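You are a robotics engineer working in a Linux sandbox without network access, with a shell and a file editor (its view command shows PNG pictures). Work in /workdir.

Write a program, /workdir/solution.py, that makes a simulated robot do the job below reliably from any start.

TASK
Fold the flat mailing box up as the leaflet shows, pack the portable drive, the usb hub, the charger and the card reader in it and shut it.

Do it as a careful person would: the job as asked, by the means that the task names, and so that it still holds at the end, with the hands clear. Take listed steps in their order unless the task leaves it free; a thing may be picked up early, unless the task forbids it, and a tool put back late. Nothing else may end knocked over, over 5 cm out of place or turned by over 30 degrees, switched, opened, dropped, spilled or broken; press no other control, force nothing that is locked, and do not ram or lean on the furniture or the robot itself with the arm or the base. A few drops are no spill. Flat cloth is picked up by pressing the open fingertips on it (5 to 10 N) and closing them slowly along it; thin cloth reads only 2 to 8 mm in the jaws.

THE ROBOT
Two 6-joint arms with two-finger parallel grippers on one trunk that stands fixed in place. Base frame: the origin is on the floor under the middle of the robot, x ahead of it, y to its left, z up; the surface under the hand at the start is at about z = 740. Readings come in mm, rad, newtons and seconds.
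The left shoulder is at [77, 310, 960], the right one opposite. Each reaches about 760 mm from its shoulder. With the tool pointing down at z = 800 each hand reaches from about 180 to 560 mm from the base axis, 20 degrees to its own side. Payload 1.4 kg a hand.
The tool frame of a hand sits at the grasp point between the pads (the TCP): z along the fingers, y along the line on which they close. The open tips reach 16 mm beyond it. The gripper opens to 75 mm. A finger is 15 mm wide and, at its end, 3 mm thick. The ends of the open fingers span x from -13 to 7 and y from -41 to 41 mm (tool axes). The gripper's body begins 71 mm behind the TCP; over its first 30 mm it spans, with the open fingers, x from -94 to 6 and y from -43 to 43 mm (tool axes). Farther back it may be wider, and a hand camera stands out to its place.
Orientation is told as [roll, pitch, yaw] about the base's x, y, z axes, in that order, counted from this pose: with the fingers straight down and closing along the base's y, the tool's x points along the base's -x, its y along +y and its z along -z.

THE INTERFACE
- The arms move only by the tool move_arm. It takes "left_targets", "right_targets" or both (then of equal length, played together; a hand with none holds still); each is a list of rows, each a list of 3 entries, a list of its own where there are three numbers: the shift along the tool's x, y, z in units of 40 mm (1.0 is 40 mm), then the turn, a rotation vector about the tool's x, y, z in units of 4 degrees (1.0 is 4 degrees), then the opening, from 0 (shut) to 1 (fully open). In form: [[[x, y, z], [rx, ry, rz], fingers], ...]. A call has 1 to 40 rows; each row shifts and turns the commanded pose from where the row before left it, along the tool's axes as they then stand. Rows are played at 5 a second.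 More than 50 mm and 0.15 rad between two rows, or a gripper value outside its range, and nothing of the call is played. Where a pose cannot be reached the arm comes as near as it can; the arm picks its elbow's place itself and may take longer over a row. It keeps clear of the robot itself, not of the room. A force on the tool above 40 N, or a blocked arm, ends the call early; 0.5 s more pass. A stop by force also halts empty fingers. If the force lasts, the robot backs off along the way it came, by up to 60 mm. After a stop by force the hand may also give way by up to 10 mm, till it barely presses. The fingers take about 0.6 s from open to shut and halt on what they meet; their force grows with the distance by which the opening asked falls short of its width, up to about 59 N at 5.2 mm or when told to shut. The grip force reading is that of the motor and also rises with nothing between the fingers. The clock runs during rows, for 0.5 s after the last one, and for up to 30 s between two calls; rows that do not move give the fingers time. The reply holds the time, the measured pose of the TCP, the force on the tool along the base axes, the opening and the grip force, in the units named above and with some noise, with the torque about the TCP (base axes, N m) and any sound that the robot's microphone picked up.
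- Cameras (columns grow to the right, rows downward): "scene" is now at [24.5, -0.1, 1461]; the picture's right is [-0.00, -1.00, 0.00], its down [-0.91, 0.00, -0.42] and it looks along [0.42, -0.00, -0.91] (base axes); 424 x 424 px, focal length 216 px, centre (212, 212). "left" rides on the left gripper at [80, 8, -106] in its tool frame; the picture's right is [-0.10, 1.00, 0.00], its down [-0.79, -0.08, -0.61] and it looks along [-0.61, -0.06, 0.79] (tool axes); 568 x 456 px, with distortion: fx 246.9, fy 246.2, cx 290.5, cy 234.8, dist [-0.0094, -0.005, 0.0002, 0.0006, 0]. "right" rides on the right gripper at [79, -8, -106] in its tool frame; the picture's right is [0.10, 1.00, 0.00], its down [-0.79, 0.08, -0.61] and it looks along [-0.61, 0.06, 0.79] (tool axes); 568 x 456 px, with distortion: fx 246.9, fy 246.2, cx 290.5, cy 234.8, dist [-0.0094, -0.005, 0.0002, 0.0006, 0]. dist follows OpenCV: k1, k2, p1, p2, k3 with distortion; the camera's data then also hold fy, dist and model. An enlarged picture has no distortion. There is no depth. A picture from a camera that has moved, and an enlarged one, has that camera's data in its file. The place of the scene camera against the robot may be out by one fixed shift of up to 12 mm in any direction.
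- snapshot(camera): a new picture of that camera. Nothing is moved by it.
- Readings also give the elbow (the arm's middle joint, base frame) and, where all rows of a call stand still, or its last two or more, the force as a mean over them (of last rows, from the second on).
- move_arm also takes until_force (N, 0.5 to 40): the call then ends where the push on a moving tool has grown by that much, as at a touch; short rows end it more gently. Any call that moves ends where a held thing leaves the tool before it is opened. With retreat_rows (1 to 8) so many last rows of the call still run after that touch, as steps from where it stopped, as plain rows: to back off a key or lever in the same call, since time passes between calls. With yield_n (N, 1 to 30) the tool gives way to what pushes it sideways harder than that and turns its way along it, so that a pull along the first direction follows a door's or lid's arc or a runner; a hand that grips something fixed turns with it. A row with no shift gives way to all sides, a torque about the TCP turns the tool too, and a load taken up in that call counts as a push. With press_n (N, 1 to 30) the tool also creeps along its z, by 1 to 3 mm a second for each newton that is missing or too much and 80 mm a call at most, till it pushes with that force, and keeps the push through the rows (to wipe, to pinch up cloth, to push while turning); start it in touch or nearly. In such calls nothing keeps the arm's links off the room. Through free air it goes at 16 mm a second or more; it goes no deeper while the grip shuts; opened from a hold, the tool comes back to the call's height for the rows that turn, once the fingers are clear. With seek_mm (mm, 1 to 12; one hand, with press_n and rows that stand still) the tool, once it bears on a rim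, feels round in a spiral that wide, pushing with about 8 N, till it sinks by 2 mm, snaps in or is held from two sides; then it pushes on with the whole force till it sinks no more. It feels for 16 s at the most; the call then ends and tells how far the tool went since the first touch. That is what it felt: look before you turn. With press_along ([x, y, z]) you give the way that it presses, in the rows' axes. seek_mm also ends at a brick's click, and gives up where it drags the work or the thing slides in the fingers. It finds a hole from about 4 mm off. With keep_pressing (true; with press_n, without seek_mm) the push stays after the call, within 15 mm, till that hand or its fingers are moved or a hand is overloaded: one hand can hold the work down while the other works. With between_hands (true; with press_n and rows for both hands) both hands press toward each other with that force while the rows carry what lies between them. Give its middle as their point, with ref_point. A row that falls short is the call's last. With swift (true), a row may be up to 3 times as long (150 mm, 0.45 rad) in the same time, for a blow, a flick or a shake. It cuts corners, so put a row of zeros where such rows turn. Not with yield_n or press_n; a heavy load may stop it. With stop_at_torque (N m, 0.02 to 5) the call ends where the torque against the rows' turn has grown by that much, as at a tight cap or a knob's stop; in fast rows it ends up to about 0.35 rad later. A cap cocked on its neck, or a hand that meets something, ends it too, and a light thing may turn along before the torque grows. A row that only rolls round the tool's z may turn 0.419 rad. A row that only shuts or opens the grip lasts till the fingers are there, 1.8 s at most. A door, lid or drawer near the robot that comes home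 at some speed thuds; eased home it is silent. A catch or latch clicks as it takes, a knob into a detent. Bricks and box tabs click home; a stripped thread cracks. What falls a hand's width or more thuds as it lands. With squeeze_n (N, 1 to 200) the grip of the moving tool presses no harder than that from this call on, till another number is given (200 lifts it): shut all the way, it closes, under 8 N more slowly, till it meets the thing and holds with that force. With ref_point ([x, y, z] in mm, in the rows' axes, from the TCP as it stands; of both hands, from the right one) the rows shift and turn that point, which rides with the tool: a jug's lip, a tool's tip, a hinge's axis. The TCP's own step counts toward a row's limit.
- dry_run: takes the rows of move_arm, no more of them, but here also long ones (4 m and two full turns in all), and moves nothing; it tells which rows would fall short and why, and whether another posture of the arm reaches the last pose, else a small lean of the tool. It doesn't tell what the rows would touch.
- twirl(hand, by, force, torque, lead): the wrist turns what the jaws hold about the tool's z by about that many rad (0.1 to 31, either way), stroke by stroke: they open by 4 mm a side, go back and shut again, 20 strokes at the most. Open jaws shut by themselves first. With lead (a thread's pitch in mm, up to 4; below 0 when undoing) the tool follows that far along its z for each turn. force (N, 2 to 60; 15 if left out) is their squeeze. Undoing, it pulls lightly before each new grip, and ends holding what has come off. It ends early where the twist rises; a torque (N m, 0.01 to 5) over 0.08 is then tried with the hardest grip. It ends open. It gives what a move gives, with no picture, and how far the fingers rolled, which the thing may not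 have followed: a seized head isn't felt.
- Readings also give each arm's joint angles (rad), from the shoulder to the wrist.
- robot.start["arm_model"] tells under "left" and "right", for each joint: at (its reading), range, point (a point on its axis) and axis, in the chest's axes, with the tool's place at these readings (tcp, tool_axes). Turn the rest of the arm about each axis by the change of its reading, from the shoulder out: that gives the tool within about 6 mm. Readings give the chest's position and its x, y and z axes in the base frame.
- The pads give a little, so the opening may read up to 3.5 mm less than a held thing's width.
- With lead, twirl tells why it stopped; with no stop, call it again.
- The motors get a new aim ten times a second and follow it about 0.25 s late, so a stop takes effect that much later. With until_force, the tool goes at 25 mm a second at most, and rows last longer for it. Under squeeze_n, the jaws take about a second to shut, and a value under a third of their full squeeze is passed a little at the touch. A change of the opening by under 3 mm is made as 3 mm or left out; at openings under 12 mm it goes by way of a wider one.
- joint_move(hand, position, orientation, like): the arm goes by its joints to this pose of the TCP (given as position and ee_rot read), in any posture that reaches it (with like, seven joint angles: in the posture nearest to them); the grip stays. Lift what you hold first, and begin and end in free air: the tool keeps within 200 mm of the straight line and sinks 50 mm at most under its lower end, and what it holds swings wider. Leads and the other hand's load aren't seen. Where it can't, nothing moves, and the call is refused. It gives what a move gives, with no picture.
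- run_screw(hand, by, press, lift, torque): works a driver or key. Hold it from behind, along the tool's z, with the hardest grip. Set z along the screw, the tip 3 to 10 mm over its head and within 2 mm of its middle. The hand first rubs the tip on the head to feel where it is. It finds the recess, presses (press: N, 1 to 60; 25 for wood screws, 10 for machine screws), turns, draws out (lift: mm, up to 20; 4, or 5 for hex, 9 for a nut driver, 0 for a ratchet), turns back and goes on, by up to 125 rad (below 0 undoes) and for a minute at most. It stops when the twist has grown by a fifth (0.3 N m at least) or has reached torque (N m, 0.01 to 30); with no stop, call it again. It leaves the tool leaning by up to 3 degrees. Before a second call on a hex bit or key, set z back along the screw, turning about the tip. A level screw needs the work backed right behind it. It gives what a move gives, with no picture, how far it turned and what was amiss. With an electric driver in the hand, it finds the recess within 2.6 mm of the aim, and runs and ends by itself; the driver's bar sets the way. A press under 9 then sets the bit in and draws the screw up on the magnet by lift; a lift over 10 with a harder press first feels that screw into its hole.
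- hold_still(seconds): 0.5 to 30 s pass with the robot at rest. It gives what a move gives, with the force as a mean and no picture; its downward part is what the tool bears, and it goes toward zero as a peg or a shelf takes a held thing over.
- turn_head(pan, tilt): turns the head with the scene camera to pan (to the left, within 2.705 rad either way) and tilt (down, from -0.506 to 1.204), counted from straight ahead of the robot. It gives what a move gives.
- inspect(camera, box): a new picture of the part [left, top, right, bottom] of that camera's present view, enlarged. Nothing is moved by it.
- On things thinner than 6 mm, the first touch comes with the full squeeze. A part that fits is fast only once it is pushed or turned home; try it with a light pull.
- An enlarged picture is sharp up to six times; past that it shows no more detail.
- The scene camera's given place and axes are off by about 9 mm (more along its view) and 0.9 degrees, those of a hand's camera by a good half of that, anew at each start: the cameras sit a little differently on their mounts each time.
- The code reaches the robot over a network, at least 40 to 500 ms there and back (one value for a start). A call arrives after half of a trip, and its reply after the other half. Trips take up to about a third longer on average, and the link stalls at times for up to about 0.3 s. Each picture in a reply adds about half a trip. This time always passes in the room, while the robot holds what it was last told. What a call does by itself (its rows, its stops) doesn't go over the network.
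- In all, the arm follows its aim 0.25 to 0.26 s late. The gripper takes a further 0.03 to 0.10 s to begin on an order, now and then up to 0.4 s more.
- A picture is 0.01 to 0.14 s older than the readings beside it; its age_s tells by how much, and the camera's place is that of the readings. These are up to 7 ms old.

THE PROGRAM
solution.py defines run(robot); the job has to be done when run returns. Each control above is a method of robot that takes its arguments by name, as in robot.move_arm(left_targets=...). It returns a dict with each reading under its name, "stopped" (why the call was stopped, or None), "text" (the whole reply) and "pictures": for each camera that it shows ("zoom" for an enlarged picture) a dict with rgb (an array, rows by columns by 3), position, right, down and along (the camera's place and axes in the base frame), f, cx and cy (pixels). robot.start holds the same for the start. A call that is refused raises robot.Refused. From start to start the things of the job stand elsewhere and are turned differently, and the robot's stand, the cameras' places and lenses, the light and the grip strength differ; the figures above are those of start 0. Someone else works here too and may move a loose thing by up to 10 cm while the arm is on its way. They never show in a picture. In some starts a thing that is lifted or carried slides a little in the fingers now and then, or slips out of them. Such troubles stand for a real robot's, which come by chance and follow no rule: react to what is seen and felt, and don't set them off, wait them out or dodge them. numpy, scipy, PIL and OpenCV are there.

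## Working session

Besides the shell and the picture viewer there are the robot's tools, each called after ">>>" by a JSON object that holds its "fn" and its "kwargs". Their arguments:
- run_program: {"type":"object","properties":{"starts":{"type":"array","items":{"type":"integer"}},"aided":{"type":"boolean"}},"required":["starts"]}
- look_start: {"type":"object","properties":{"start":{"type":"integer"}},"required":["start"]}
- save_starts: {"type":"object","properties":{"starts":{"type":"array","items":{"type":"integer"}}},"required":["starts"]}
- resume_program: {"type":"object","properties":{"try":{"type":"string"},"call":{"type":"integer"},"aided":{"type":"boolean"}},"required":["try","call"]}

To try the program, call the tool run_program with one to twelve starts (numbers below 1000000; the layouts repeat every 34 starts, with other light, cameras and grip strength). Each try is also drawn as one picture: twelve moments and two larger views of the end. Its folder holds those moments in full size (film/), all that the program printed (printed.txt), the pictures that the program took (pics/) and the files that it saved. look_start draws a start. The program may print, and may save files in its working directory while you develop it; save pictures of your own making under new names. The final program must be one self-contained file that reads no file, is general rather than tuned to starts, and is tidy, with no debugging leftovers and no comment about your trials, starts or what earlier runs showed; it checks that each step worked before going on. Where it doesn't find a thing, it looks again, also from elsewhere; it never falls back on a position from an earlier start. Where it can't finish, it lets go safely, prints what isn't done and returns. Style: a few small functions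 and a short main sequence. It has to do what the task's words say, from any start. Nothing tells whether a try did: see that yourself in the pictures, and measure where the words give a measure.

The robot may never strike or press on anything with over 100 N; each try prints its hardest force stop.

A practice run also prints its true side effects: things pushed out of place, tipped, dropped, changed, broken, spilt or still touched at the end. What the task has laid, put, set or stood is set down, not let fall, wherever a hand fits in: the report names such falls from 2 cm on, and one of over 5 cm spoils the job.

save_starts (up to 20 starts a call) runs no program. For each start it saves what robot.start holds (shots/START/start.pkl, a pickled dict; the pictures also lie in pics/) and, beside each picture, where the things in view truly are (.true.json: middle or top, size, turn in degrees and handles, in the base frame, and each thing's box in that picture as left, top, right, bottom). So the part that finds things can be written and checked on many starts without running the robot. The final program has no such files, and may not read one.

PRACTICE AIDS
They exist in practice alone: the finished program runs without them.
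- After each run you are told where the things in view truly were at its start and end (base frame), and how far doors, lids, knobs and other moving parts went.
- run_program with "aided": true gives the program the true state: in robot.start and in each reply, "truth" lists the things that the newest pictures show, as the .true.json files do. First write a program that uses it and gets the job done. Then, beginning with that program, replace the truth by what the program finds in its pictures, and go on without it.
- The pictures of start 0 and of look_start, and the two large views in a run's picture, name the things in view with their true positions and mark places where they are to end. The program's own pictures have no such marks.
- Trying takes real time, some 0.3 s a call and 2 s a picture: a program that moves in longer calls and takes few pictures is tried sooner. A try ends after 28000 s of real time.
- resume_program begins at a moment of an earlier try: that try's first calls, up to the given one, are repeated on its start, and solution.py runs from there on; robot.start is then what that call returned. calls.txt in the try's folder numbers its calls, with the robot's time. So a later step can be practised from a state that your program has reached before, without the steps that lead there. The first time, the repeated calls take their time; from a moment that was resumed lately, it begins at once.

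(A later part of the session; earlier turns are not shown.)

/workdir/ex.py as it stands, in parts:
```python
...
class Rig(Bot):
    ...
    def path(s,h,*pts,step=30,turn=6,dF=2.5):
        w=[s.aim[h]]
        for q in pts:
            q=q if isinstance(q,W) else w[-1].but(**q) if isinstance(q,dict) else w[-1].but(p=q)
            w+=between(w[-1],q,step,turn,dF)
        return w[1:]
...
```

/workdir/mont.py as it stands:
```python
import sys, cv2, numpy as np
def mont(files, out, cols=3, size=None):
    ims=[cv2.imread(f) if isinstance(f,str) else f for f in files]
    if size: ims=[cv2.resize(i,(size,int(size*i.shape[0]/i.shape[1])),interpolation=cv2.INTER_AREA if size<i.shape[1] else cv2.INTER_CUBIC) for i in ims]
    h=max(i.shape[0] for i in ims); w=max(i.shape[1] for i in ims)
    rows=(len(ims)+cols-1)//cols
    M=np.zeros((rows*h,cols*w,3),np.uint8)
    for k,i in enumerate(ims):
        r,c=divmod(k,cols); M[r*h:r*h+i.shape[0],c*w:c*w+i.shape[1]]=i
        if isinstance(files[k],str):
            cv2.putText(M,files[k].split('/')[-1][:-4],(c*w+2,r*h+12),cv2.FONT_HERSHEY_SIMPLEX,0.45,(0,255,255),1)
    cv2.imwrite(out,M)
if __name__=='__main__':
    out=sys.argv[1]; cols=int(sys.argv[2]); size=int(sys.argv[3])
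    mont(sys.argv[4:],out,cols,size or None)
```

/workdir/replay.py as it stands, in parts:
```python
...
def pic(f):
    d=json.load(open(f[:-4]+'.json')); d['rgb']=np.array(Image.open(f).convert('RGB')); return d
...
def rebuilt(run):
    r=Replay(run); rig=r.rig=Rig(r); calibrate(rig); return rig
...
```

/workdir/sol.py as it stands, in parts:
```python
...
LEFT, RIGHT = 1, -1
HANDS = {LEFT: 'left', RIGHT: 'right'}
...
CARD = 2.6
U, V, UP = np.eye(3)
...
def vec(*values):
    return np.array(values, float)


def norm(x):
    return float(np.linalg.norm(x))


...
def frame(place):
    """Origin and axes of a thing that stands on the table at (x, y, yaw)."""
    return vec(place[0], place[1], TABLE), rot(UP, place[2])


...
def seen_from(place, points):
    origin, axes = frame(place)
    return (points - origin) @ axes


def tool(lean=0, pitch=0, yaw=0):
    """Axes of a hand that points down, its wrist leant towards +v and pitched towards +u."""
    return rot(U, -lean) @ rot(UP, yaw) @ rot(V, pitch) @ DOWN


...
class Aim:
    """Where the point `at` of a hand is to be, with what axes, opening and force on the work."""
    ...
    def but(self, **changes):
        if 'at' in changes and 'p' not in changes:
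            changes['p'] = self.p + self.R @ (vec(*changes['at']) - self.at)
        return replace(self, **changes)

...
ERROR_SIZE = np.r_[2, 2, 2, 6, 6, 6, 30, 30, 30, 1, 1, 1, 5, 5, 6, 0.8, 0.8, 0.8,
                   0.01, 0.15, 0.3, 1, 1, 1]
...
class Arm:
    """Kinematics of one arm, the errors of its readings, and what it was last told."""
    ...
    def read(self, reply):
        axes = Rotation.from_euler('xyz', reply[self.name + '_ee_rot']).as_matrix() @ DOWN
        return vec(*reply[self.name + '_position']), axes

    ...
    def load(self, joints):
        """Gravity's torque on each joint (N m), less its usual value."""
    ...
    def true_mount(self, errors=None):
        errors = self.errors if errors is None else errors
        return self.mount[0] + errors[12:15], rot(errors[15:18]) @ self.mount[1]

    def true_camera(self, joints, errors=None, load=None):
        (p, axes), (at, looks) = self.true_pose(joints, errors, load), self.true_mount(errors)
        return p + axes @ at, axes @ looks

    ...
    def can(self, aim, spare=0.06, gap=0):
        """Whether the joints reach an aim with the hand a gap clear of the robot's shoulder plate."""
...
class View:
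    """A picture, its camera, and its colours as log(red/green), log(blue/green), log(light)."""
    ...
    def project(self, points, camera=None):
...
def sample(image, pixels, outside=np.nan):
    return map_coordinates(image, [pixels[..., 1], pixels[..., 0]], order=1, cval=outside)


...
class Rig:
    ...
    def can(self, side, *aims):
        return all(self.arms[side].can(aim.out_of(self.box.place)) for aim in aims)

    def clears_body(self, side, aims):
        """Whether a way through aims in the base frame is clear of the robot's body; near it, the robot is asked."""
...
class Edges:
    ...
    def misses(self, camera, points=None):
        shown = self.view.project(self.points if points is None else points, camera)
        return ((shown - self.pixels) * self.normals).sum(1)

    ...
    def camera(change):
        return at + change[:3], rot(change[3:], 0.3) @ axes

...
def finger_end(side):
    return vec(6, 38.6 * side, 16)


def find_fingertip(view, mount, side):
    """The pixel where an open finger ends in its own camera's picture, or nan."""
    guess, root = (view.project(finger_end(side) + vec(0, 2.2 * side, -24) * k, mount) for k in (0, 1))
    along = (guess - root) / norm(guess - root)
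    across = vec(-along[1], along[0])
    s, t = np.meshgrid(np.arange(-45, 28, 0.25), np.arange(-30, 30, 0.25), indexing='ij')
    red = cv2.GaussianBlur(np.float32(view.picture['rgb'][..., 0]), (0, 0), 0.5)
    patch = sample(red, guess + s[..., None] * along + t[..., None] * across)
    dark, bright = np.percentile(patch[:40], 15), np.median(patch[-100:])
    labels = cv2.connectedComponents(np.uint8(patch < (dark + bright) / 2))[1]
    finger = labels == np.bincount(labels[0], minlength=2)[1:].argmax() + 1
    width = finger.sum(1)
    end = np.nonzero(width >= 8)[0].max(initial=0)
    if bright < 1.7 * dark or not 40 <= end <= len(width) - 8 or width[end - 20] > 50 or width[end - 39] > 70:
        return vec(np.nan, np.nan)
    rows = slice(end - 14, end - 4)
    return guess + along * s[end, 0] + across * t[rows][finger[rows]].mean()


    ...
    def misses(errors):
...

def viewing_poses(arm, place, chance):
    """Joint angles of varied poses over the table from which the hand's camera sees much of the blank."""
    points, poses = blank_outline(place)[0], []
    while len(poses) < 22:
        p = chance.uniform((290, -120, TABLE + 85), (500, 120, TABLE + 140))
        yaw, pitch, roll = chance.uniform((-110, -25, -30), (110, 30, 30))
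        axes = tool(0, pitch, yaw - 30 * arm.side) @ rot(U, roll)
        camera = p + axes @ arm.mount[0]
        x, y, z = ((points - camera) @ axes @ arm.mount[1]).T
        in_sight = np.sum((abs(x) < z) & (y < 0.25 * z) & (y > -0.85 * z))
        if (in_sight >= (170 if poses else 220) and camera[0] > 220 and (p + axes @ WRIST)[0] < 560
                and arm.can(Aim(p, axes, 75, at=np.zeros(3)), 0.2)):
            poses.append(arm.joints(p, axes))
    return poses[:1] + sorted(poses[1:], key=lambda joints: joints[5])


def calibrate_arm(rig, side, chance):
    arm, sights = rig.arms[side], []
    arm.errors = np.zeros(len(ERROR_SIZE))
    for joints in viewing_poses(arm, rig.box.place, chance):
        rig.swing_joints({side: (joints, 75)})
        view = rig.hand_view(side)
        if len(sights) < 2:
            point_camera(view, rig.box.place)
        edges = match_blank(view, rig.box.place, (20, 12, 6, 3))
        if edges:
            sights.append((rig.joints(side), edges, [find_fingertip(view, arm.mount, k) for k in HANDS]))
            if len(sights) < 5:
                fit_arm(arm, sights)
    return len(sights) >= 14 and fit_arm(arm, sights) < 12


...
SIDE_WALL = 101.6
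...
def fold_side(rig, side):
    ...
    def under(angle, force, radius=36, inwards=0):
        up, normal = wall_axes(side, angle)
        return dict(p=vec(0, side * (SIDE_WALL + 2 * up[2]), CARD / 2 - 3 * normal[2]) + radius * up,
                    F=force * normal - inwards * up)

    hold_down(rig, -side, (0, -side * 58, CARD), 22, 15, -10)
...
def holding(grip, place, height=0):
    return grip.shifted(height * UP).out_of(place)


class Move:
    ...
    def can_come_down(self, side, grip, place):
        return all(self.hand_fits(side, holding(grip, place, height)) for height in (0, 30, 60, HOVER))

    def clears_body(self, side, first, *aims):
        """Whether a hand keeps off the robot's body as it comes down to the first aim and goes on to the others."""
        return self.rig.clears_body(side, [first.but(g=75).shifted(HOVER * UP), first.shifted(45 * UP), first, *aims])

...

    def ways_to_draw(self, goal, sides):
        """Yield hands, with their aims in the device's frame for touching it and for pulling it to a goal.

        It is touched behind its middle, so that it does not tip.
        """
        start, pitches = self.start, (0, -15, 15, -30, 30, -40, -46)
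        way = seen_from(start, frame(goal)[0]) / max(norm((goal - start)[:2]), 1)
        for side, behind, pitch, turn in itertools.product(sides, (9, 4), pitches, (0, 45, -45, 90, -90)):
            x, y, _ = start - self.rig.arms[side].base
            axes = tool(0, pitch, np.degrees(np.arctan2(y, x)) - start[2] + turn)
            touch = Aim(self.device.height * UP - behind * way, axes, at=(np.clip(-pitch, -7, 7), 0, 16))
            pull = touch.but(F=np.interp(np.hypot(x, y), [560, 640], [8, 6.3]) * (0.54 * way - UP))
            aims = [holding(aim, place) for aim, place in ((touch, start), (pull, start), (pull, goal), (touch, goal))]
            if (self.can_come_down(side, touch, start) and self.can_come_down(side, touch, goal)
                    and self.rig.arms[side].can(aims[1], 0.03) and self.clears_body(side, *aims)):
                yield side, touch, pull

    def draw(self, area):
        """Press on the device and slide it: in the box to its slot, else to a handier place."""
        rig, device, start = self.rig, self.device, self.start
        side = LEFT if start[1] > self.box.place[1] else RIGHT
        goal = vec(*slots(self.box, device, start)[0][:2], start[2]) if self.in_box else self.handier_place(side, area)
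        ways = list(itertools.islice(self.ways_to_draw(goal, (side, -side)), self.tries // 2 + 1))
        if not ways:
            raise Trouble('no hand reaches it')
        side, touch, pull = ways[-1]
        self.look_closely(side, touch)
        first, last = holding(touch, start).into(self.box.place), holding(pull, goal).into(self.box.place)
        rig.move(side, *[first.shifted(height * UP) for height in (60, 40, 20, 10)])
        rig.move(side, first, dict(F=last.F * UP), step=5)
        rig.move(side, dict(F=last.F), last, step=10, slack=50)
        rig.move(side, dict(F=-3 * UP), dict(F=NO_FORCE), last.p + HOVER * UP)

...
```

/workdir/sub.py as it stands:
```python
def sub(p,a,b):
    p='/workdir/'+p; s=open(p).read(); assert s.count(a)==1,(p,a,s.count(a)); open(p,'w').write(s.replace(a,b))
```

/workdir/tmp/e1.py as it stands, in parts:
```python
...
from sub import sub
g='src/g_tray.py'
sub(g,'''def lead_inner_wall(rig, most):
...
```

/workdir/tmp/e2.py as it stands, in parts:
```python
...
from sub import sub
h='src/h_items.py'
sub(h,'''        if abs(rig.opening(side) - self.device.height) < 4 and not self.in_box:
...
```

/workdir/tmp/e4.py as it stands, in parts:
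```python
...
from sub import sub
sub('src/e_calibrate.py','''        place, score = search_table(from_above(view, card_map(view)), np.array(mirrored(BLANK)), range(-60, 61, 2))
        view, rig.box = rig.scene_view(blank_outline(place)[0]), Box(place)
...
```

```bash
cd /workdir; grep -E "draw|hub" runs/108_start14/trace.txt | cut -c1-150 | head -24; echo ------; grep -v -E "HOVER|WEAK" runs/108_start43/trace.txt | cut -c1-170 | head -120
```

```text
2 park:717 @426,-61,-14 dri:348,201,8,y-127 hub:674,106,9,y-175 cha:433,-282,10,y-6 rea:714,-245,8,y114 
144 HOVER usb hub q0.50 [675.5 113.   96. ] d[1.  1.  0.8] err[3 3 0]
149 HOVER usb hub q0.50 [675.5 113.   96. ] d[0.5 0.  0. ] err[3 3 0]
154 HOVER usb hub q0.68 [672.5 114.   99.8] d[-3.   1.   3.8] err[0 4 4]
155 draw:1539 l[215 222 30] lag[-1 1 -2] F[0 0 1]  
156 draw:1540 l[216 221 17] lag[-3 2 1] F[2 0 7]  
157 draw:1541 l[83 226 1] lag[11 0 17] F[6 0 3] hub:658,113,16,y-80,t90 
158 draw:1542 l[95 228 104] lag[-1 -1 4] F[-2 0 -1]  
163 HOVER usb hub q0.41 [663.5 120.5  96. ] d[-1. -1.  6.] err[ 7  4 85]
169 draw:1539 r[334 -104 26] lag[0 2 0] F[0 0 0]  
170 draw:1540 r[334 -103 13] lag[1 1 3] F[-2 -1 7]  
171 draw:1541 r[244 -193 14] lag[4 8 2] F[3 2 7] rea:628,-290,8,y114 
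172 draw:1542 r[248 -185 103] lag[0 0 3] F[0 0 -1]  
177 HOVER usb hub q0.42 [665.5 121.   93.8] d[ 1.  -0.5  3.8] err[ 9  4 83]
182 HOVER usb hub q0.59 [663.5 115.5  96. ] d[-2.  -5.5  2.2] err[ 7 -1 85]
183 draw:1539 l[201 229 27] lag[1 -1 1] F[1 0 0]  
184 draw:1540 l[203 230 20] lag[-1 -2 -2] F[-1 0 8] hub:658,113,16,y-179,t89 
185 draw:1541 l[81 232 20] lag[1 0 -2] F[3 0 7] hub:543,143,16,y-169,t90 
186 draw:1542 l[86 233 106] lag[-4 -1 2] F[0 0 0] hub:543,143,16,y-95,t90 
191 HOVER usb hub q0.30 [548. 151.  96.] d[0.5 0.  6. ] err[  6   4 -80]
212 HOVER usb hub q0.30 [548. 151.  96.] d[0.5 0.  6. ] err[  6   5 -80]
225 HOVER usb hub q0.30 [548. 151.  96.] d[0.5 0.  6. ] err[  7   5 -80]
246 HOVER usb hub q0.30 [548. 151.  96.] d[0.5 0.  6. ] err[  7   5 -80]
389 HOVER usb hub q0.31 [548. 151.  96.] d[0.5 0.  6. ] err[  5   4 -79]
------
2 park:717 @419,22,-30 dri:367,247,8,y-98 hub:573,193,9,y-77 cha:293,-268,10,y-20 rea:467,-271,8,y-17 
4 t5 LOOK q0.62 [410.   17.2 -28.9] true-[ 9.   4.8 -1.1]  0.2s
5 t5 LOOK q0.86 [410.5  17.2 -28.9] true-[ 8.5  4.8 -1.1]  0.1s
73 t102 LOOK q0.86 [410.5  17.2 -28.9] true-[ 8.5  4.8 -1.1]  0.1s
141 t209 LOOK q0.86 [410.5  17.2 -28.9] true-[ 8.5  4.8 -1.1]  0.1s
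209 t308 LOOK q0.86 [410.5  17.2 -28.9] true-[ 8.5  4.8 -1.1]  0.1s
work -1 [391.  25.   0.]
230 carry:1487 l[54 228 35] lag[-2 -1 1] F[-1 1 1] o54.1 hub:523,193,9,y-76 
231 carry:1488 l[52 228 7] lag[0 -1 0] F[1 0 1] o54.1 hub:515,193,9,y-76 
232 carry:1489 l[50 228 4] lag[2 -1 2] F[-1 -1 0] hub:513,191,9,y-77 
moving the usb hub: the fingers missed it
233 let_go:729 l[32 216 111] lag[20 11 -104] F[0 1 -1] hub:509,191,9,y-77 
237 t333 LOOK q0.86 [413.6  23.4 -28.9] true-[ 5.4 -1.4 -1.1]  0.1s
253 carry:1487 l[-2 189 36] lag[0 4 -1] F[1 0 1] o54.1  
254 carry:1488 l[-2 190 6] lag[0 3 -1] F[0 0 0] o54.1  
255 carry:1489 l[-2 191 5] lag[0 3 0] F[2 0 4] o30.9 hub:510,188,9,y-77 
256 carry:1493 l[-4 190 28] lag[2 3 4] F[0 0 -1] o30.9 hub:508,189,31,y-77 
257 carry:1493 l[-199 246 31] lag[0 4 2] F[2 0 -2] o30.9 hub:366,334,34,y-76 
258 carry:1493 l[-201 246 5] lag[1 3 0] F[0 -1 5] o30.9 hub:366,334,9,y-76 
259 carry:1498 l[-201 246 5] lag[2 3 1] F[0 0 6] o30.9  
260 carry:1499 l[-201 246 3] lag[2 3 2] F[1 -1 0] o38.1  
261 carry:1500 l[-198 248 97] lag[-1 2 -2] F[0 0 -1] o38.1  
263 t360 LOOK q0.86 [413.6  23.4 -28.9] true-[ 5.4 -1.4 -1.1]  0.1s
276 hold_down:988 l[-2 58 12] lag[2 0 0] F[0 0 1]  
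277 hold_down:989 l[-4 59 -1] lag[4 -1 4] F[1 0 22]  
279 come_down:1005 r[-1 -156 11] lag[1 1 -1] F[0 1 1]  
280 touch_table:1011 r[-4 -160 -5] lag[4 13 5] F[0 -3 3]  
281 pry_side:1082 r[-2 -139 -5] lag[2 -7 0] F[-1 -15 5] l[-5 55 -1] lag[5 3 4] F[0 7 23]  
282 pry_side:1083 r[21 -44 44] lag[-21 -88 -15] F[1 1 -1] RS=11 
283 pry_side:1085 r[2 -155 21] lag[-2 0 -1] F[0 1 -1] l[-4 59 -1] lag[4 -1 4] F[1 0 24]  
284 fold_side:1105 r[3 -140 2] lag[-3 -5 -4] F[0 -1 0]  
285 fold_side:1106 r[8 -89 50] lag[-8 -27 -16] F[0 -1 0] RS=16 
folding the side walls up: the right hand is not where it should be
286 let_go:729 l[-13 65 109] lag[13 -7 -107] F[1 0 -1]  
288 let_go:729 r[5 -109 163] lag[-5 -7 -129] F[0 1 0]  
291 t408 LOOK q0.87 [413.6  23.4 -28.8] true-[ 5.4 -0.4 -0.2] RS=16(16) RFE=4(nan) RBE=3(0) 0.2s
293 hold_down:988 l[-2 58 12] lag[2 0 0] F[-1 -1 1]  
294 hold_down:989 l[-4 61 -2] lag[4 -3 4] F[0 0 22]  
296 come_down:1005 r[-1 -155 12] lag[1 0 -2] F[0 0 1]  
297 touch_table:1011 r[-3 -159 -5] lag[3 12 5] F[0 -2 2]  
298 pry_side:1082 r[0 -140 -5] lag[0 -7 0] F[-1 -14 5] l[-4 57 -1] lag[4 1 4] F[-1 7 22]  
299 pry_side:1083 r[23 -39 53] lag[-23 -93 -24] F[0 -1 0] RS=60 
300 pry_side:1085 r[2 -154 20] lag[-2 -1 0] F[1 1 0] l[-3 61 -1] lag[3 -3 4] F[0 1 24] RS=45 
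301 fold_side:1105 r[6 -133 4] lag[-6 -12 -7] F[0 0 0]  
302 fold_side:1106 r[9 -89 50] lag[-9 -27 -16] F[0 -1 -1] RS=60 
folding the side walls up: the right hand is not where it should be
303 let_go:729 l[-12 72 110] lag[12 -14 -107] F[-2 0 0]  
305 let_go:729 r[7 -111 156] lag[-7 -5 -122] F[0 0 0]  
308 t450 LOOK q0.88 [413.6  23.4 -28.8] true-[ 5.4 -0.4 -0.2] RS=59(60) RFE=0(nan) RBE=1(0) 0.5s
310 hold_down:988 l[0 61 13] lag[0 -3 -2] F[1 0 1]  
311 hold_down:989 l[-2 63 -2] lag[2 -5 4] F[0 0 23]  
313 come_down:1005 r[-4 -155 9] lag[4 0 1] F[0 1 0]  
314 touch_table:1011 r[-3 -156 -5] lag[3 9 5] F[0 -1 1]  
315 fold_side:1100 r[5 -124 -1] lag[-5 -23 1] F[1 -2 2] RS=65 
316 fold_side:1105 r[7 -133 4] lag[-7 -12 -6] F[-1 -1 1] RS=60 
317 fold_side:1106 r[9 -88 51] lag[-9 -28 -17] F[-1 -1 0]  
folding the side walls up: the right hand is not where it should be
318 let_go:729 l[-15 71 109] lag[15 -13 -107] F[1 0 0]  
320 let_go:729 r[5 -109 159] lag[-5 -6 -125] F[0 0 -1]  
323 t482 LOOK q0.88 [413.6  23.4 -28.8] true-[ 5.4 -0.4 -0.2] RS=59(60) RFE=1(nan) RBE=1(0) 0.3s
325 hold_down:988 l[1 60 10] lag[-1 -2 1] F[0 0 0]  
326 hold_down:989 l[-3 62 -1] lag[3 -4 4] F[0 1 23]  
328 come_down:1005 r[-1 -154 10] lag[1 -1 0] F[0 0 0]  
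329 touch_table:1011 r[-3 -159 -5] lag[3 12 5] F[-1 -3 2]  
330 fold_side:1100 r[4 -122 -1] lag[-4 -25 1] F[0 -2 0] RS=68 
331 fold_side:1105 r[7 -132 3] lag[-7 -13 -6] F[0 -1 1] RS=60 
332 fold_side:1106 r[10 -87 52] lag[-10 -29 -18] F[0 0 0]  
folding the side walls up: the right hand is not where it should be
333 let_go:729 l[-17 70 108] lag[17 -12 -105] F[-1 0 -1]  
335 let_go:729 r[6 -110 158] lag[-6 -5 -124] F[0 0 0]  
338 t514 LOOK q0.87 [413.6  23.4 -28.8] true-[ 5.4 -0.4 -0.2] RS=59(60) RFE=0(nan) RBE=1(0) 0.3s
ENDED GiveUp('folding the side walls up') [('plan', 6), ('fold_tray', 1807), ('ensure', 1793)]
end t=514 calls=338 real=540 cpu=32
```

>>> {"fn": "save_starts", "kwargs": {"starts": [43,45,34]}}

```text
shots/43: start.pkl, pics/000_scene.true.json, pics/000_right.true.json, pics/000_left.true.json
shots/45: start.pkl, pics/000_scene.true.json, pics/000_right.true.json, pics/000_left.true.json
shots/34: start.pkl, pics/000_scene.true.json, pics/000_right.true.json, pics/000_left.true.json
```

```bash
cd /workdir && cat > tmp/cal43.py <<'EOF'
import sys; sys.path.insert(0,'/workdir')
import replay, sol, numpy as np
from sol import *
np.set_printoptions(precision=1,suppress=True,linewidth=200)
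_fit=sol.fit_arm
def fit(arm,sights):
    c=_fit(arm,sights)
    if len(sights)>5:
        tips=np.array([t for _,_,t in sights]); ok=np.isfinite(tips).all((1,2))
        print(arm.name,'sights',len(sights),'cost %.1f'%c,'tips',ok.sum(),np.median(tips[ok],0).ravel() if ok.any() else '','sd',tips[ok].std(0).ravel() if ok.any() else '')
        print('   err',arm.errors)
        print('   per view',np.array([np.sqrt(np.mean(e.misses(arm.true_camera(j))**2)) for j,e,_ in sights]),[len(e.points) for _,e,_ in sights])
    return c
sol.fit_arm=fit
for run in sys.argv[1:]:
    print(run); rig=replay.rebuilt(run)
EOF
python3 tmp/cal43.py 108_start43 108_start45 108_start34; ls runs/108_start43/pics | grep right.png | tr '\n' ' '
```

```text
108_start43
left sights 22 cost 3.8 tips 21 [359.2 197.5 216.2 209.2] sd [3.7 3.1 6.3 2. ]
   err [ 0.4 -0.2  0.5  0.2  0.2 -1.8 -3.9 -9.6 -0.5  0.4 -0.5  0.2 -6.4  0.5  8.3  0.3 -0.2 -0.2  0.   0.1 -0.1  0.6  0.2  1.5]
   per view [0.9 0.8 0.7 0.4 0.6 0.7 0.6 1.2 0.8 1.2 0.9 0.6 0.6 0.3 0.8 0.4 0.9 0.5 0.8 1.2 0.8 0.9] [200, 198, 176, 144, 112, 157, 177, 194, 161, 162, 158, 129, 195, 192, 188, 178, 168, 178, 171, 232, 181, 186]
right sights 21 cost 39.1 tips 1 [332.5 218.8 236.2 183.6] sd [0. 0. 0. 0.]
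   err [ -1.1   2.    1.5  -1.3   1.7  -4.4   9.9   2.   -0.5  -2.7   1.8  -0.2  10.   -6.7 -10.7   2.9  -3.   -9.3   0.   -0.3   0.8  -2.2  -0.7  -1.3]
   per view [ 4.7  9.4  7.9  6.5  6.6  6.  10.2  7.1  4.8  4.6  5.6  5.   2.4  3.9  6.9  9.5  4.6  2.6  4.3  9.1  8.5] [240, 202, 146, 186, 200, 141, 127, 147, 203, 188, 195, 125, 166, 211, 156, 186, 193, 103, 130, 167, 171]
right sights 22 cost 8.6 tips 2 [358.5 202.8 224.5 192.4] sd [11.8  3.   0.   0.1]
   err [  0.   -1.9   1.9   1.3   0.9   5.6   9.3  -0.1 -13.9  -1.4   0.4   0.1  -3.1   3.7   1.8   0.8  -1.    1.5   0.    0.1  -0.2  -0.3   0.1   4.2]
   per view [1.1 2.5 2.1 1.8 2.  2.  1.4 1.4 1.4 1.7 1.2 0.9 0.9 1.2 1.2 1.4 1.7 2.8 2.7 1.6 1.3 1.1] [168, 190, 140, 150, 167, 182, 177, 173, 156, 164, 230, 236, 148, 165, 175, 175, 150, 147, 141, 184, 133, 151]
108_start45
left sights 21 cost 5.6 tips 19 [357.3 199.  224.2 210. ] sd [0.1 0.1 0.1 0.1]
   err [-0.5 -0.8  0.3  3.5  1.2  3.8 12.1 -1.9 -5.9  0.2 -0.1 -0.2  0.7  2.4  1.3  0.7 -0.4  0.4  0.   0.1 -0.   0.6  0.3  1.5]
   per view [1.5 0.9 0.7 1.8 0.9 0.8 1.6 0.9 1.1 1.6 0.9 0.8 0.7 1.  0.4 1.1 1.5 1.1 1.1 1.3 0.9] [219, 214, 143, 116, 177, 191, 215, 180, 180, 208, 217, 205, 201, 204, 217, 195, 176, 259, 175, 217, 195]
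right sights 22 cost 4.4 tips 18 [356.8 215.8 220.6 205.1] sd [0.1 0.1 0.1 0.2]
   err [-0.4  0.   0.8  4.3  0.7  3.3 22.  -1.5 -0.8 -0.5 -0.8  0.  -0.8  1.   4.9 -0.   0.2  0.4 -0.   0.  -0.   0.4  0.9 -0.2]
   per view [0.9 1.1 0.8 0.5 1.1 1.4 0.7 0.5 0.9 1.  1.  1.2 1.  1.2 0.9 0.8 0.6 1.4 1.  0.6 0.9 0.7] [212, 232, 176, 199, 237, 166, 150, 127, 229, 183, 217, 126, 171, 185, 109, 154, 222, 153, 196, 169, 154, 153]
108_start34
left sights 22 cost 4.5 tips 19 [369.7 192.9 224.4 204.5] sd [0.1 0.1 0.8 3.6]
   err [ -0.4   0.1   0.2  -7.7  -0.8   4.  -28.7   8.1   5.4   0.1  -1.1   0.   -8.9  -5.    7.4   0.3  -0.1  -0.4   0.    0.1  -0.1   0.3   0.7   1.5]
   per view [0.5 1.4 0.9 0.8 1.  0.7 0.6 0.8 0.8 1.1 0.8 1.3 1.7 0.7 0.6 0.7 0.8 1.1 0.7 1.6 0.7 0.7] [130, 224, 141, 217, 124, 157, 137, 225, 113, 183, 188, 196, 158, 171, 178, 185, 160, 156, 178, 164, 184, 158]
right sights 22 cost 4.2 tips 19 [364.9 214.4 227.3 203.6] sd [0.1 0.2 0.1 0.2]
   err [-0.8  0.5 -0.1 -0.3  0.7  0.9 -5.3  3.8  4.2 -0.2 -0.6 -0.2 -2.2 -2.6  5.2  0.   0.7  0.4  0.   0.  -0.   0.7  1.5  0.8]
   per view [1.  1.1 0.5 1.1 0.7 0.8 1.1 0.7 0.6 0.5 0.8 0.8 0.8 1.3 0.4 1.  0.6 1.4 0.6 0.7 0.8 0.8] [197, 167, 195, 174, 175, 204, 147, 198, 172, 162, 184, 148, 189, 206, 190, 155, 192, 208, 207, 144, 129, 158]
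000_right.png 091_right.png 095_right.png 099_right.png 102_right.png 106_right.png 109_right.png 113_right.png 116_right.png 120_right.png 123_right.png 127_right.png 130_right.png 133_right.png 137_right.png 140_right.png 144_right.png 147_right.png 151_right.png 154_right.png 157_right.png 161_right.png 164_right.png 170_right.png 174_right.png 177_right.png 180_right.png 184_right.png 187_right.png 190_right.png 193_right.png 197_right.png 200_right.png 203_right.png 206_right.png 210_right.png 213_right.png 216_right.png 219_right.png 223_right.png 226_right.png 229_right.png 232_right.png 236_right.png 239_right.png 
```

```bash
cd /workdir && cat > tmp/tips.py <<'EOF'
import sys,glob,pickle; sys.path.insert(0,'/workdir')
import replay, sol, numpy as np, cv2
from sol import *
from mont import mont
run,name=sys.argv[1:3]; side=LEFT if name=='left' else RIGHT
arm=Arm(side,pickle.load(open(f"shots/{run.split('start')[1]}/start.pkl",'rb')))
ims=[]
for f in sorted(glob.glob(f'runs/{run}/pics/*_{name}.png'))[1:7]:
    v=View(replay.pic(f)); im=cv2.resize(v.picture['rgb'][150:300,180:410,::-1],None,fx=2.7,fy=2.7,interpolation=cv2.INTER_CUBIC)
    for k in HANDS:
        g=v.project(finger_end(k),arm.mount); t=find_fingertip(v,arm.mount,k)
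        cv2.circle(im,tuple(np.int32((g-[180,150]+.5)*2.7).tolist()),4,(0,0,255),1)
        if np.isfinite(t).all(): cv2.circle(im,tuple(np.int32((t-[180,150]+.5)*2.7).tolist()),4,(0,255,0),1)
    ims.append(im)
mont(ims,'tmp/m.png',2)
EOF
python3 tmp/tips.py 108_start43 right
```

```text
(no output)
```

View /workdir/tmp/m.png

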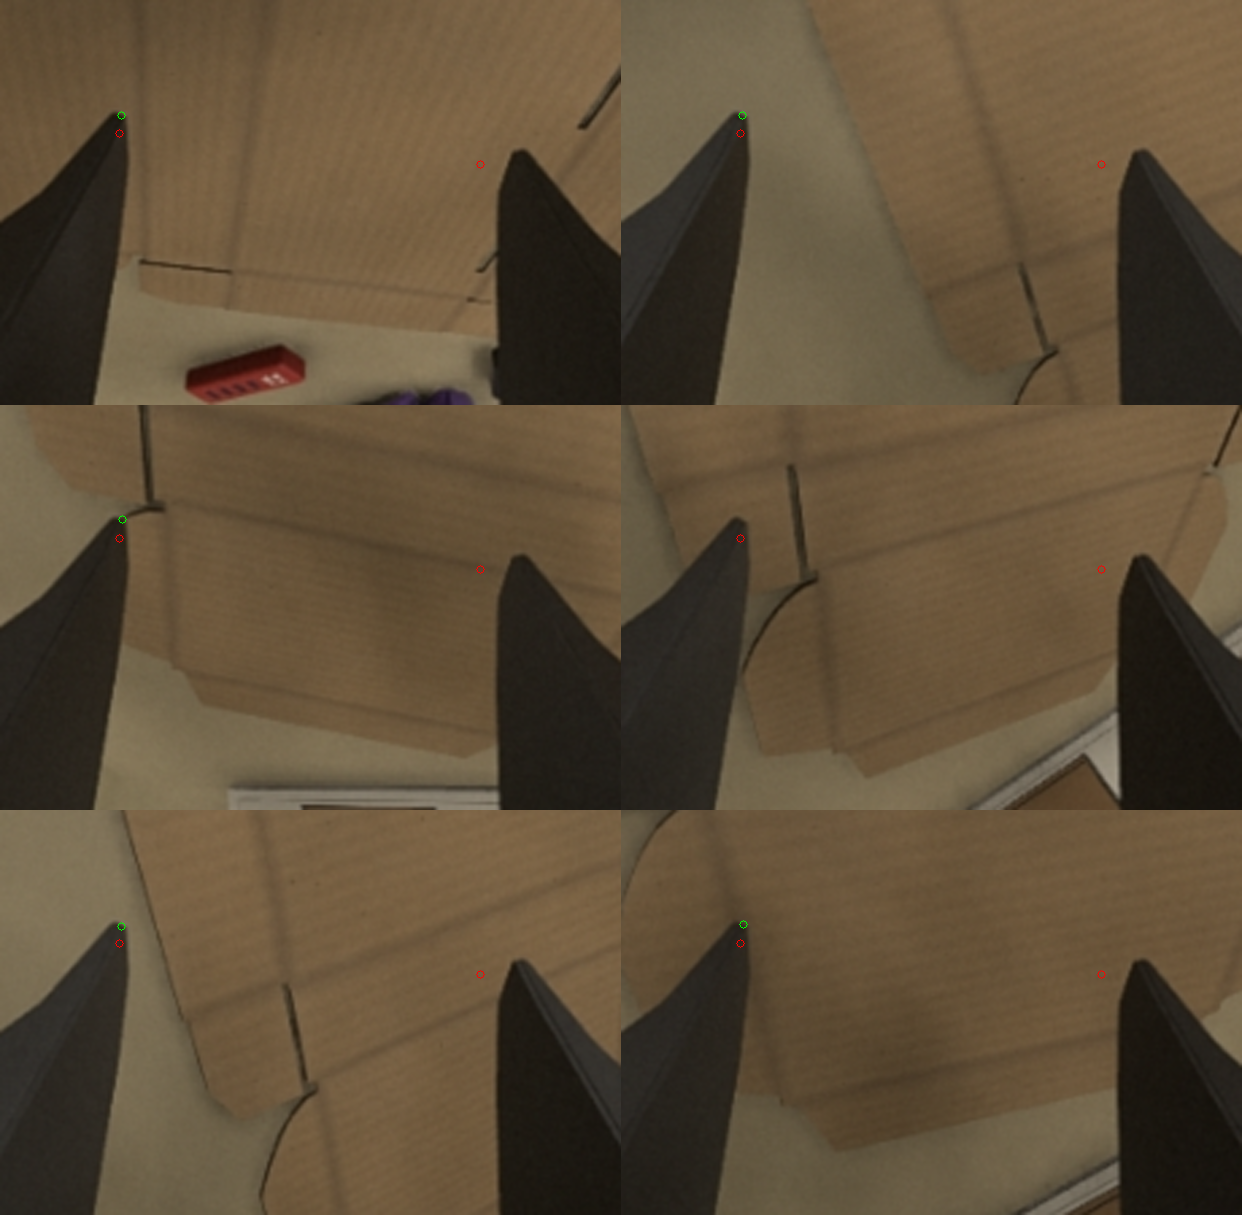

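```bash
cd /workdir && cp sol.py tmp/sol_old.py && cat > tmp/e3.py <<'EOF'
import sys,re; sys.path.insert(0,'/workdir')
from sub import sub
e='src/e_calibrate.py'
s=open(e).read(); a=s.index('def find_fingertip'); b=s.index('def viewing_poses')
s=s[:a]+'''def find_fingertips(views, mount):
    """The pixels where the open fingers end, in the median of many pictures of their own camera."""
    red = np.float32(np.median([view.picture['rgb'][..., 0] for view in views], 0))
    s, t = np.meshgrid(np.arange(-55, 45, 0.25), np.arange(-40, 40, 0.25), indexing='ij')
    tips = []
    for side in HANDS:
        guess, root = (views[0].project(finger_end(side) + vec(0, 2.2 * side, -24) * k, mount) for k in (0, 1))
        along = (guess - root) / norm(guess - root)
        pixels = guess + s[..., None] * along + t[..., None] * vec(-along[1], along[0])
        patch = sample(cv2.GaussianBlur(red, (0, 0), 0.5), pixels)
        dark, bright = np.percentile(patch[:40], 15), np.median(patch[-100:])
        labels = cv2.connectedComponents(np.uint8(patch < (dark + bright) / 2))[1]
        finger = labels == np.bincount(labels[0], minlength=2)[1:].argmax() + 1
        end = np.nonzero(finger.sum(1) >= 8)[0].max()
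        rows = slice(end - 14, end - 4)
        tips.append(pixels[rows][finger[rows]].mean(0) + along * (s[end, 0] - s[rows][finger[rows]].mean()))
    return np.array(tips)


def fit_arm(arm, sights, tips=None):
    """Find the errors of an arm that explain what its camera saw: the blank, and its own fingertips."""
    view, loads = sights[0][1].view, [arm.load(joints) for joints, _ in sights]

    def misses(errors):
        parts = [errors / ERROR_SIZE]
        for (joints, edges), load in zip(sights, loads):
            parts.append(edges.misses(arm.true_camera(joints, errors, load)) * 4.5 / len(edges.points) ** 0.5)
        if tips is not None:
            ends = view.project(np.array([finger_end(side) for side in HANDS]), arm.true_mount(errors))
            parts.append((ends - tips).ravel() / 0.15)
        return np.concatenate(parts)

    fit = least_squares(misses, arm.errors, x_scale=ERROR_SIZE, max_nfev=12)
    arm.errors = fit.x
    return np.sqrt(2 * fit.cost / len(sights))


'''+s[b:]
open(e,'w').write(s)
sub(e,"sights.append((rig.joints(side), edges, [find_fingertip(view, arm.mount, k) for k in HANDS]))","sights.append((rig.joints(side), edges))")
sub(e,"    return len(sights) >= 14 and fit_arm(arm, sights) < 12\n","""    views = [edges.view for _, edges in sights]
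    return len(sights) >= 14 and fit_arm(arm, sights, find_fingertips(views, arm.mount)) < 12
""")
g='src/g_tray.py'
sub(g,'''        return dict(p=vec(0, side * (SIDE_WALL + 2 * up[2]), CARD / 2 - 3 * normal[2]) + radius * up,
                    F=force * normal - inwards * up)
''','''        return dict(p=vec(0, side * (SIDE_WALL + 2 * up[2]), height + CARD / 2 - 3 * normal[2]) + radius * up,
                    F=(force * normal - inwards * up) * (angle > rig.box.folds['side', side] - 8))
''')
h='src/h_items.py'
s=open(h).read(); a=s.index('    def ways_to_draw'); b=s.index('    def draw(self')
s=s[:a]+'''    def ways_to_draw(self, goal, sides):
        """Yield hands, with their aims in the device's frame for touching it and for pulling it to a goal.

        It is pressed behind its middle, so that it does not tip; fingers that slant much hook its far edge.
        """
        start, device = self.start, self.device
        way = seen_from(start, frame(goal)[0]) / max(norm((goal - start)[:2]), 1)
        edge = 1 / max(*abs(way[:2]) / (device.length / 2, device.width / 2), 0.01)
        holds = [*[(pitch, 7, 0, 8) for pitch in (0, -15, 15, -30, 30)], (-40, 7, 0, 7),
                 (-46, edge + 6, 6, 4), (-53, edge + 6, 6, 4), (-46, 9, 0, 6.3), (-46, 2, 0, 6.3)]
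        for side, (pitch, behind, below, force), turn in itertools.product(sides, holds, (0, 45, -45, 90, -90)):
            x, y, _ = start - self.rig.arms[side].base
            axes = tool(0, pitch, np.degrees(np.arctan2(y, x)) - start[2] + turn)
            touch = Aim((device.height - below) * UP - behind * way, axes, at=(np.clip(-pitch, -7, 7), 0, 16))
            pull = touch.but(F=force * (0.54 * way - UP))
            aims = [holding(aim, place) for aim, place in ((touch, start), (pull, start), (pull, goal), (touch, goal))]
            if (self.can_come_down(side, touch, start) and self.can_come_down(side, touch, goal)
                    and self.rig.arms[side].can(aims[1], 0.03) and self.clears_body(side, *aims)):
                yield side, touch, pull

'''+s[b:]
open(h,'w').write(s)
EOF
python3 tmp/e3.py && ./build.sh && cat > tmp/tips2.py <<'EOF'
import sys,glob,pickle,importlib.util; sys.path.insert(0,'/workdir'); sys.path.insert(0,'/workdir/tmp')
import replay, sol, sol_old, numpy as np, os
from sol import *
np.set_printoptions(precision=1,suppress=True,linewidth=200)
seen=set()
for d in sorted(glob.glob('runs/*'))[::-1]:
    n=d.split('start')[1]
    if n in seen or not os.path.exists(f'shots/{n}/start.pkl') or len(glob.glob(d+'/pics/*_right.png'))<22 or d[5:8]<'077': continue
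    seen.add(n); out=d[5:]
    for side,name in HANDS.items():
        arm=Arm(side,pickle.load(open(f"shots/{n}/start.pkl",'rb')))
        views=[View(replay.pic(f)) for f in sorted(glob.glob(f'{d}/pics/*_{name}.png'))[1:23]]
        new=find_fingertips(views,arm.mount); old=np.nanmedian([[sol_old.find_fingertip(v,arm.mount,k) for k in HANDS] for v in views],0)
        guess=views[0].project(np.array([finger_end(k) for k in HANDS]),arm.mount)
        out+=f' | off{np.round((new-guess).ravel()).astype(int)} d{(new-old).ravel()}'
    print(out)
EOF
python3 tmp/tips2.py 2>&1 | grep -v Warn
```

```text
1853 sol.py
108_start45 | off[-1  1  0  0] d[0. 0. 0. 0.] | off[ 1  4 -3  5] d[-0.  -0.2 -0.   0. ]
108_start43 | off[ 4 -3 -6 -3] d[-0. -0. -0. -0.] | off[13 -4  1 -7] d[ 37.8 -12.7   0.1  -0. ]
108_start34 | off[14 -8  2 -8] d[-0. -0.  0. -0.] | off[8 5 4 5] d[ 0.1  0.  -0.   0. ]
108_start14 | off[-10  -2  -6  -1] d[ 0.1  0.2 -0.1  0. ] | off[-1  6 -4  4] d[ 0.  0. -0.  0.]
103_start8 | off[5 2 8 2] d[-0. -0. -0. -0.] | off[2 4 8 5] d[ 0.  -0.  -0.1  0. ]
103_start16 | off[ 3 12  7 12] d[ 0. -0. -0. -0.] | off[-4 -1 -2 -1] d[-0.  0. -0.  0.]
103_start11 | off[ 0 -1  2 -1] d[-0.1 -0.2  0.1 -0.2] | off[-7 17 -9 19] d[-0.   0.  -0.1  0.1]
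102_start6 | off[12  3  5  4] d[ 0.  -0.  -0.   0.2] | off[-10  -2  -2  -1] d[ 0.  -0.1 -0.   0. ]
102_start4 | off[-12   8  -6   7] d[-0.1 -0.2 -0.  -0. ] | off[ 1 10 -5  9] d[-0.1 -0.  -0.   0.1]
102_start19 | off[ 5 -4 11 -4] d[-0.  0. -0. -0.] | off[  1  -4 -13  -4] d[ 0.1 -0.  -0.   0.1]
102_start18 | off[-13  -1  -8   0] d[ 0. -0.  0.  0.] | off[-3  9  3  9] d[ 0.   0.1 -0.  -0.1]
101_start17 | off[10 -2  4 -2] d[ 0.  -0.  -0.1  0. ] | off[-1  5 -1  5] d[-0. -0. -0.  0.]
101_start15 | off[-10  -2  -4  -1] d[ 0.   0.1 -0.  -0. ] | off[ 0  6 -4  4] d[-0.   0.2 -0.   0. ]
101_start13 | off[-4 -3 -4 -3] d[0. 0. 0. 0.] | off[-3 -6 -4 -8] d[ 0.1 -0.  -0.   0.1]
101_start10 | off[1 1 8 2] d[ 0.1  0.1 -0.   0.1] | off[0 7 1 6] d[-0.   0.1 -0.   0. ]
100_start12 | off[ -3 -19   0 -18] d[ 0.  -0.2 -0.  -0. ] | off[ 9 -4  7 -4] d[-0.   0.  -0.1  0.2]
098_start9 | off[10  2  6  3] d[-0.  -0.   0.   0.1] | off[ 0  4 -7  2] d[ 0.1  0.  -0.1  0.1]
095_start7 | off[-3 -5 -3 -3] d[ 0.  -0.   0.  -0.1] | off[-10   0 -13   0] d[ 0.   0.1 -0.   0. ]
095_start3 | off[ 4 -3  8 -4] d[-0.  -0.2 -0.1 -0. ] | off[4 2 2 0] d[-0. -0.  0.  0.]
095_start2 | off[14  0 10 -1] d[-0.   0.   0.  -0.2] | off[ 1  6 -2  6] d[ 0. -0. -0. -0.]
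095_start1 | off[-4 -2 -2  0] d[-0.  0. -0.  0.] | off[ 2 11  1 10] d[ 0.   0.  -0.1  0.2]
089_start5 | off[ 5 -2  3 -1] d[-0.  0. -0. -0.] | off[ 4 -5 -1 -7] d[-0.  0. -0.  0.]
```

```bash
cd /workdir && ls && ls src && wc -l sol.py && cat solution.py && ls runs | tail -20
```

```text
__pycache__
build.sh
cal.py
cal0.pkl
cal9.pkl
coll.py
dev.py
dry.py
evalfit.py
evalitems.py
evalplan.py
ex.py
fake.py
fake2.py
harness.py
last.sh
lay.py
lib.py
mont.py
overs.py
pics
pr.sh
reach.py
replay.py
rp.sh
runs
shots
showfit.py
sol.py
solution.py
src
start0
steps.py
sub.py
sw.sh
t1.py
t10.py
t11.py
t2.py
t3.py
t4.py
t5.py
t6.py
t7.py
t8.py
t9.py
tmp
tv.py
vis.py
a_base.py
b_arm.py
c_see.py
d_rig.py
e_calibrate.py
f_hold.py
g_tray.py
h_items.py
i_lid.py
j_main.py
1853 sol.py
import sys; sys.path.insert(0,'/workdir')
from harness import *
def plan(rig):
    calibrate(rig)
    first,work=choose_work(rig); print('work',first,work)
    fold_tray(rig,first,work)
    pack(rig)
    shut_box(rig)
    print('ALL DONE')
def run(robot): drive(robot,plan)
101_start10
101_start13
101_start15
101_start17
102_start18
102_start19
102_start4
102_start6
103_start11
103_start14
103_start16
103_start8
104_start11
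105_start11
106_start14
107_start14
108_start14
108_start34
108_start43
108_start45
```

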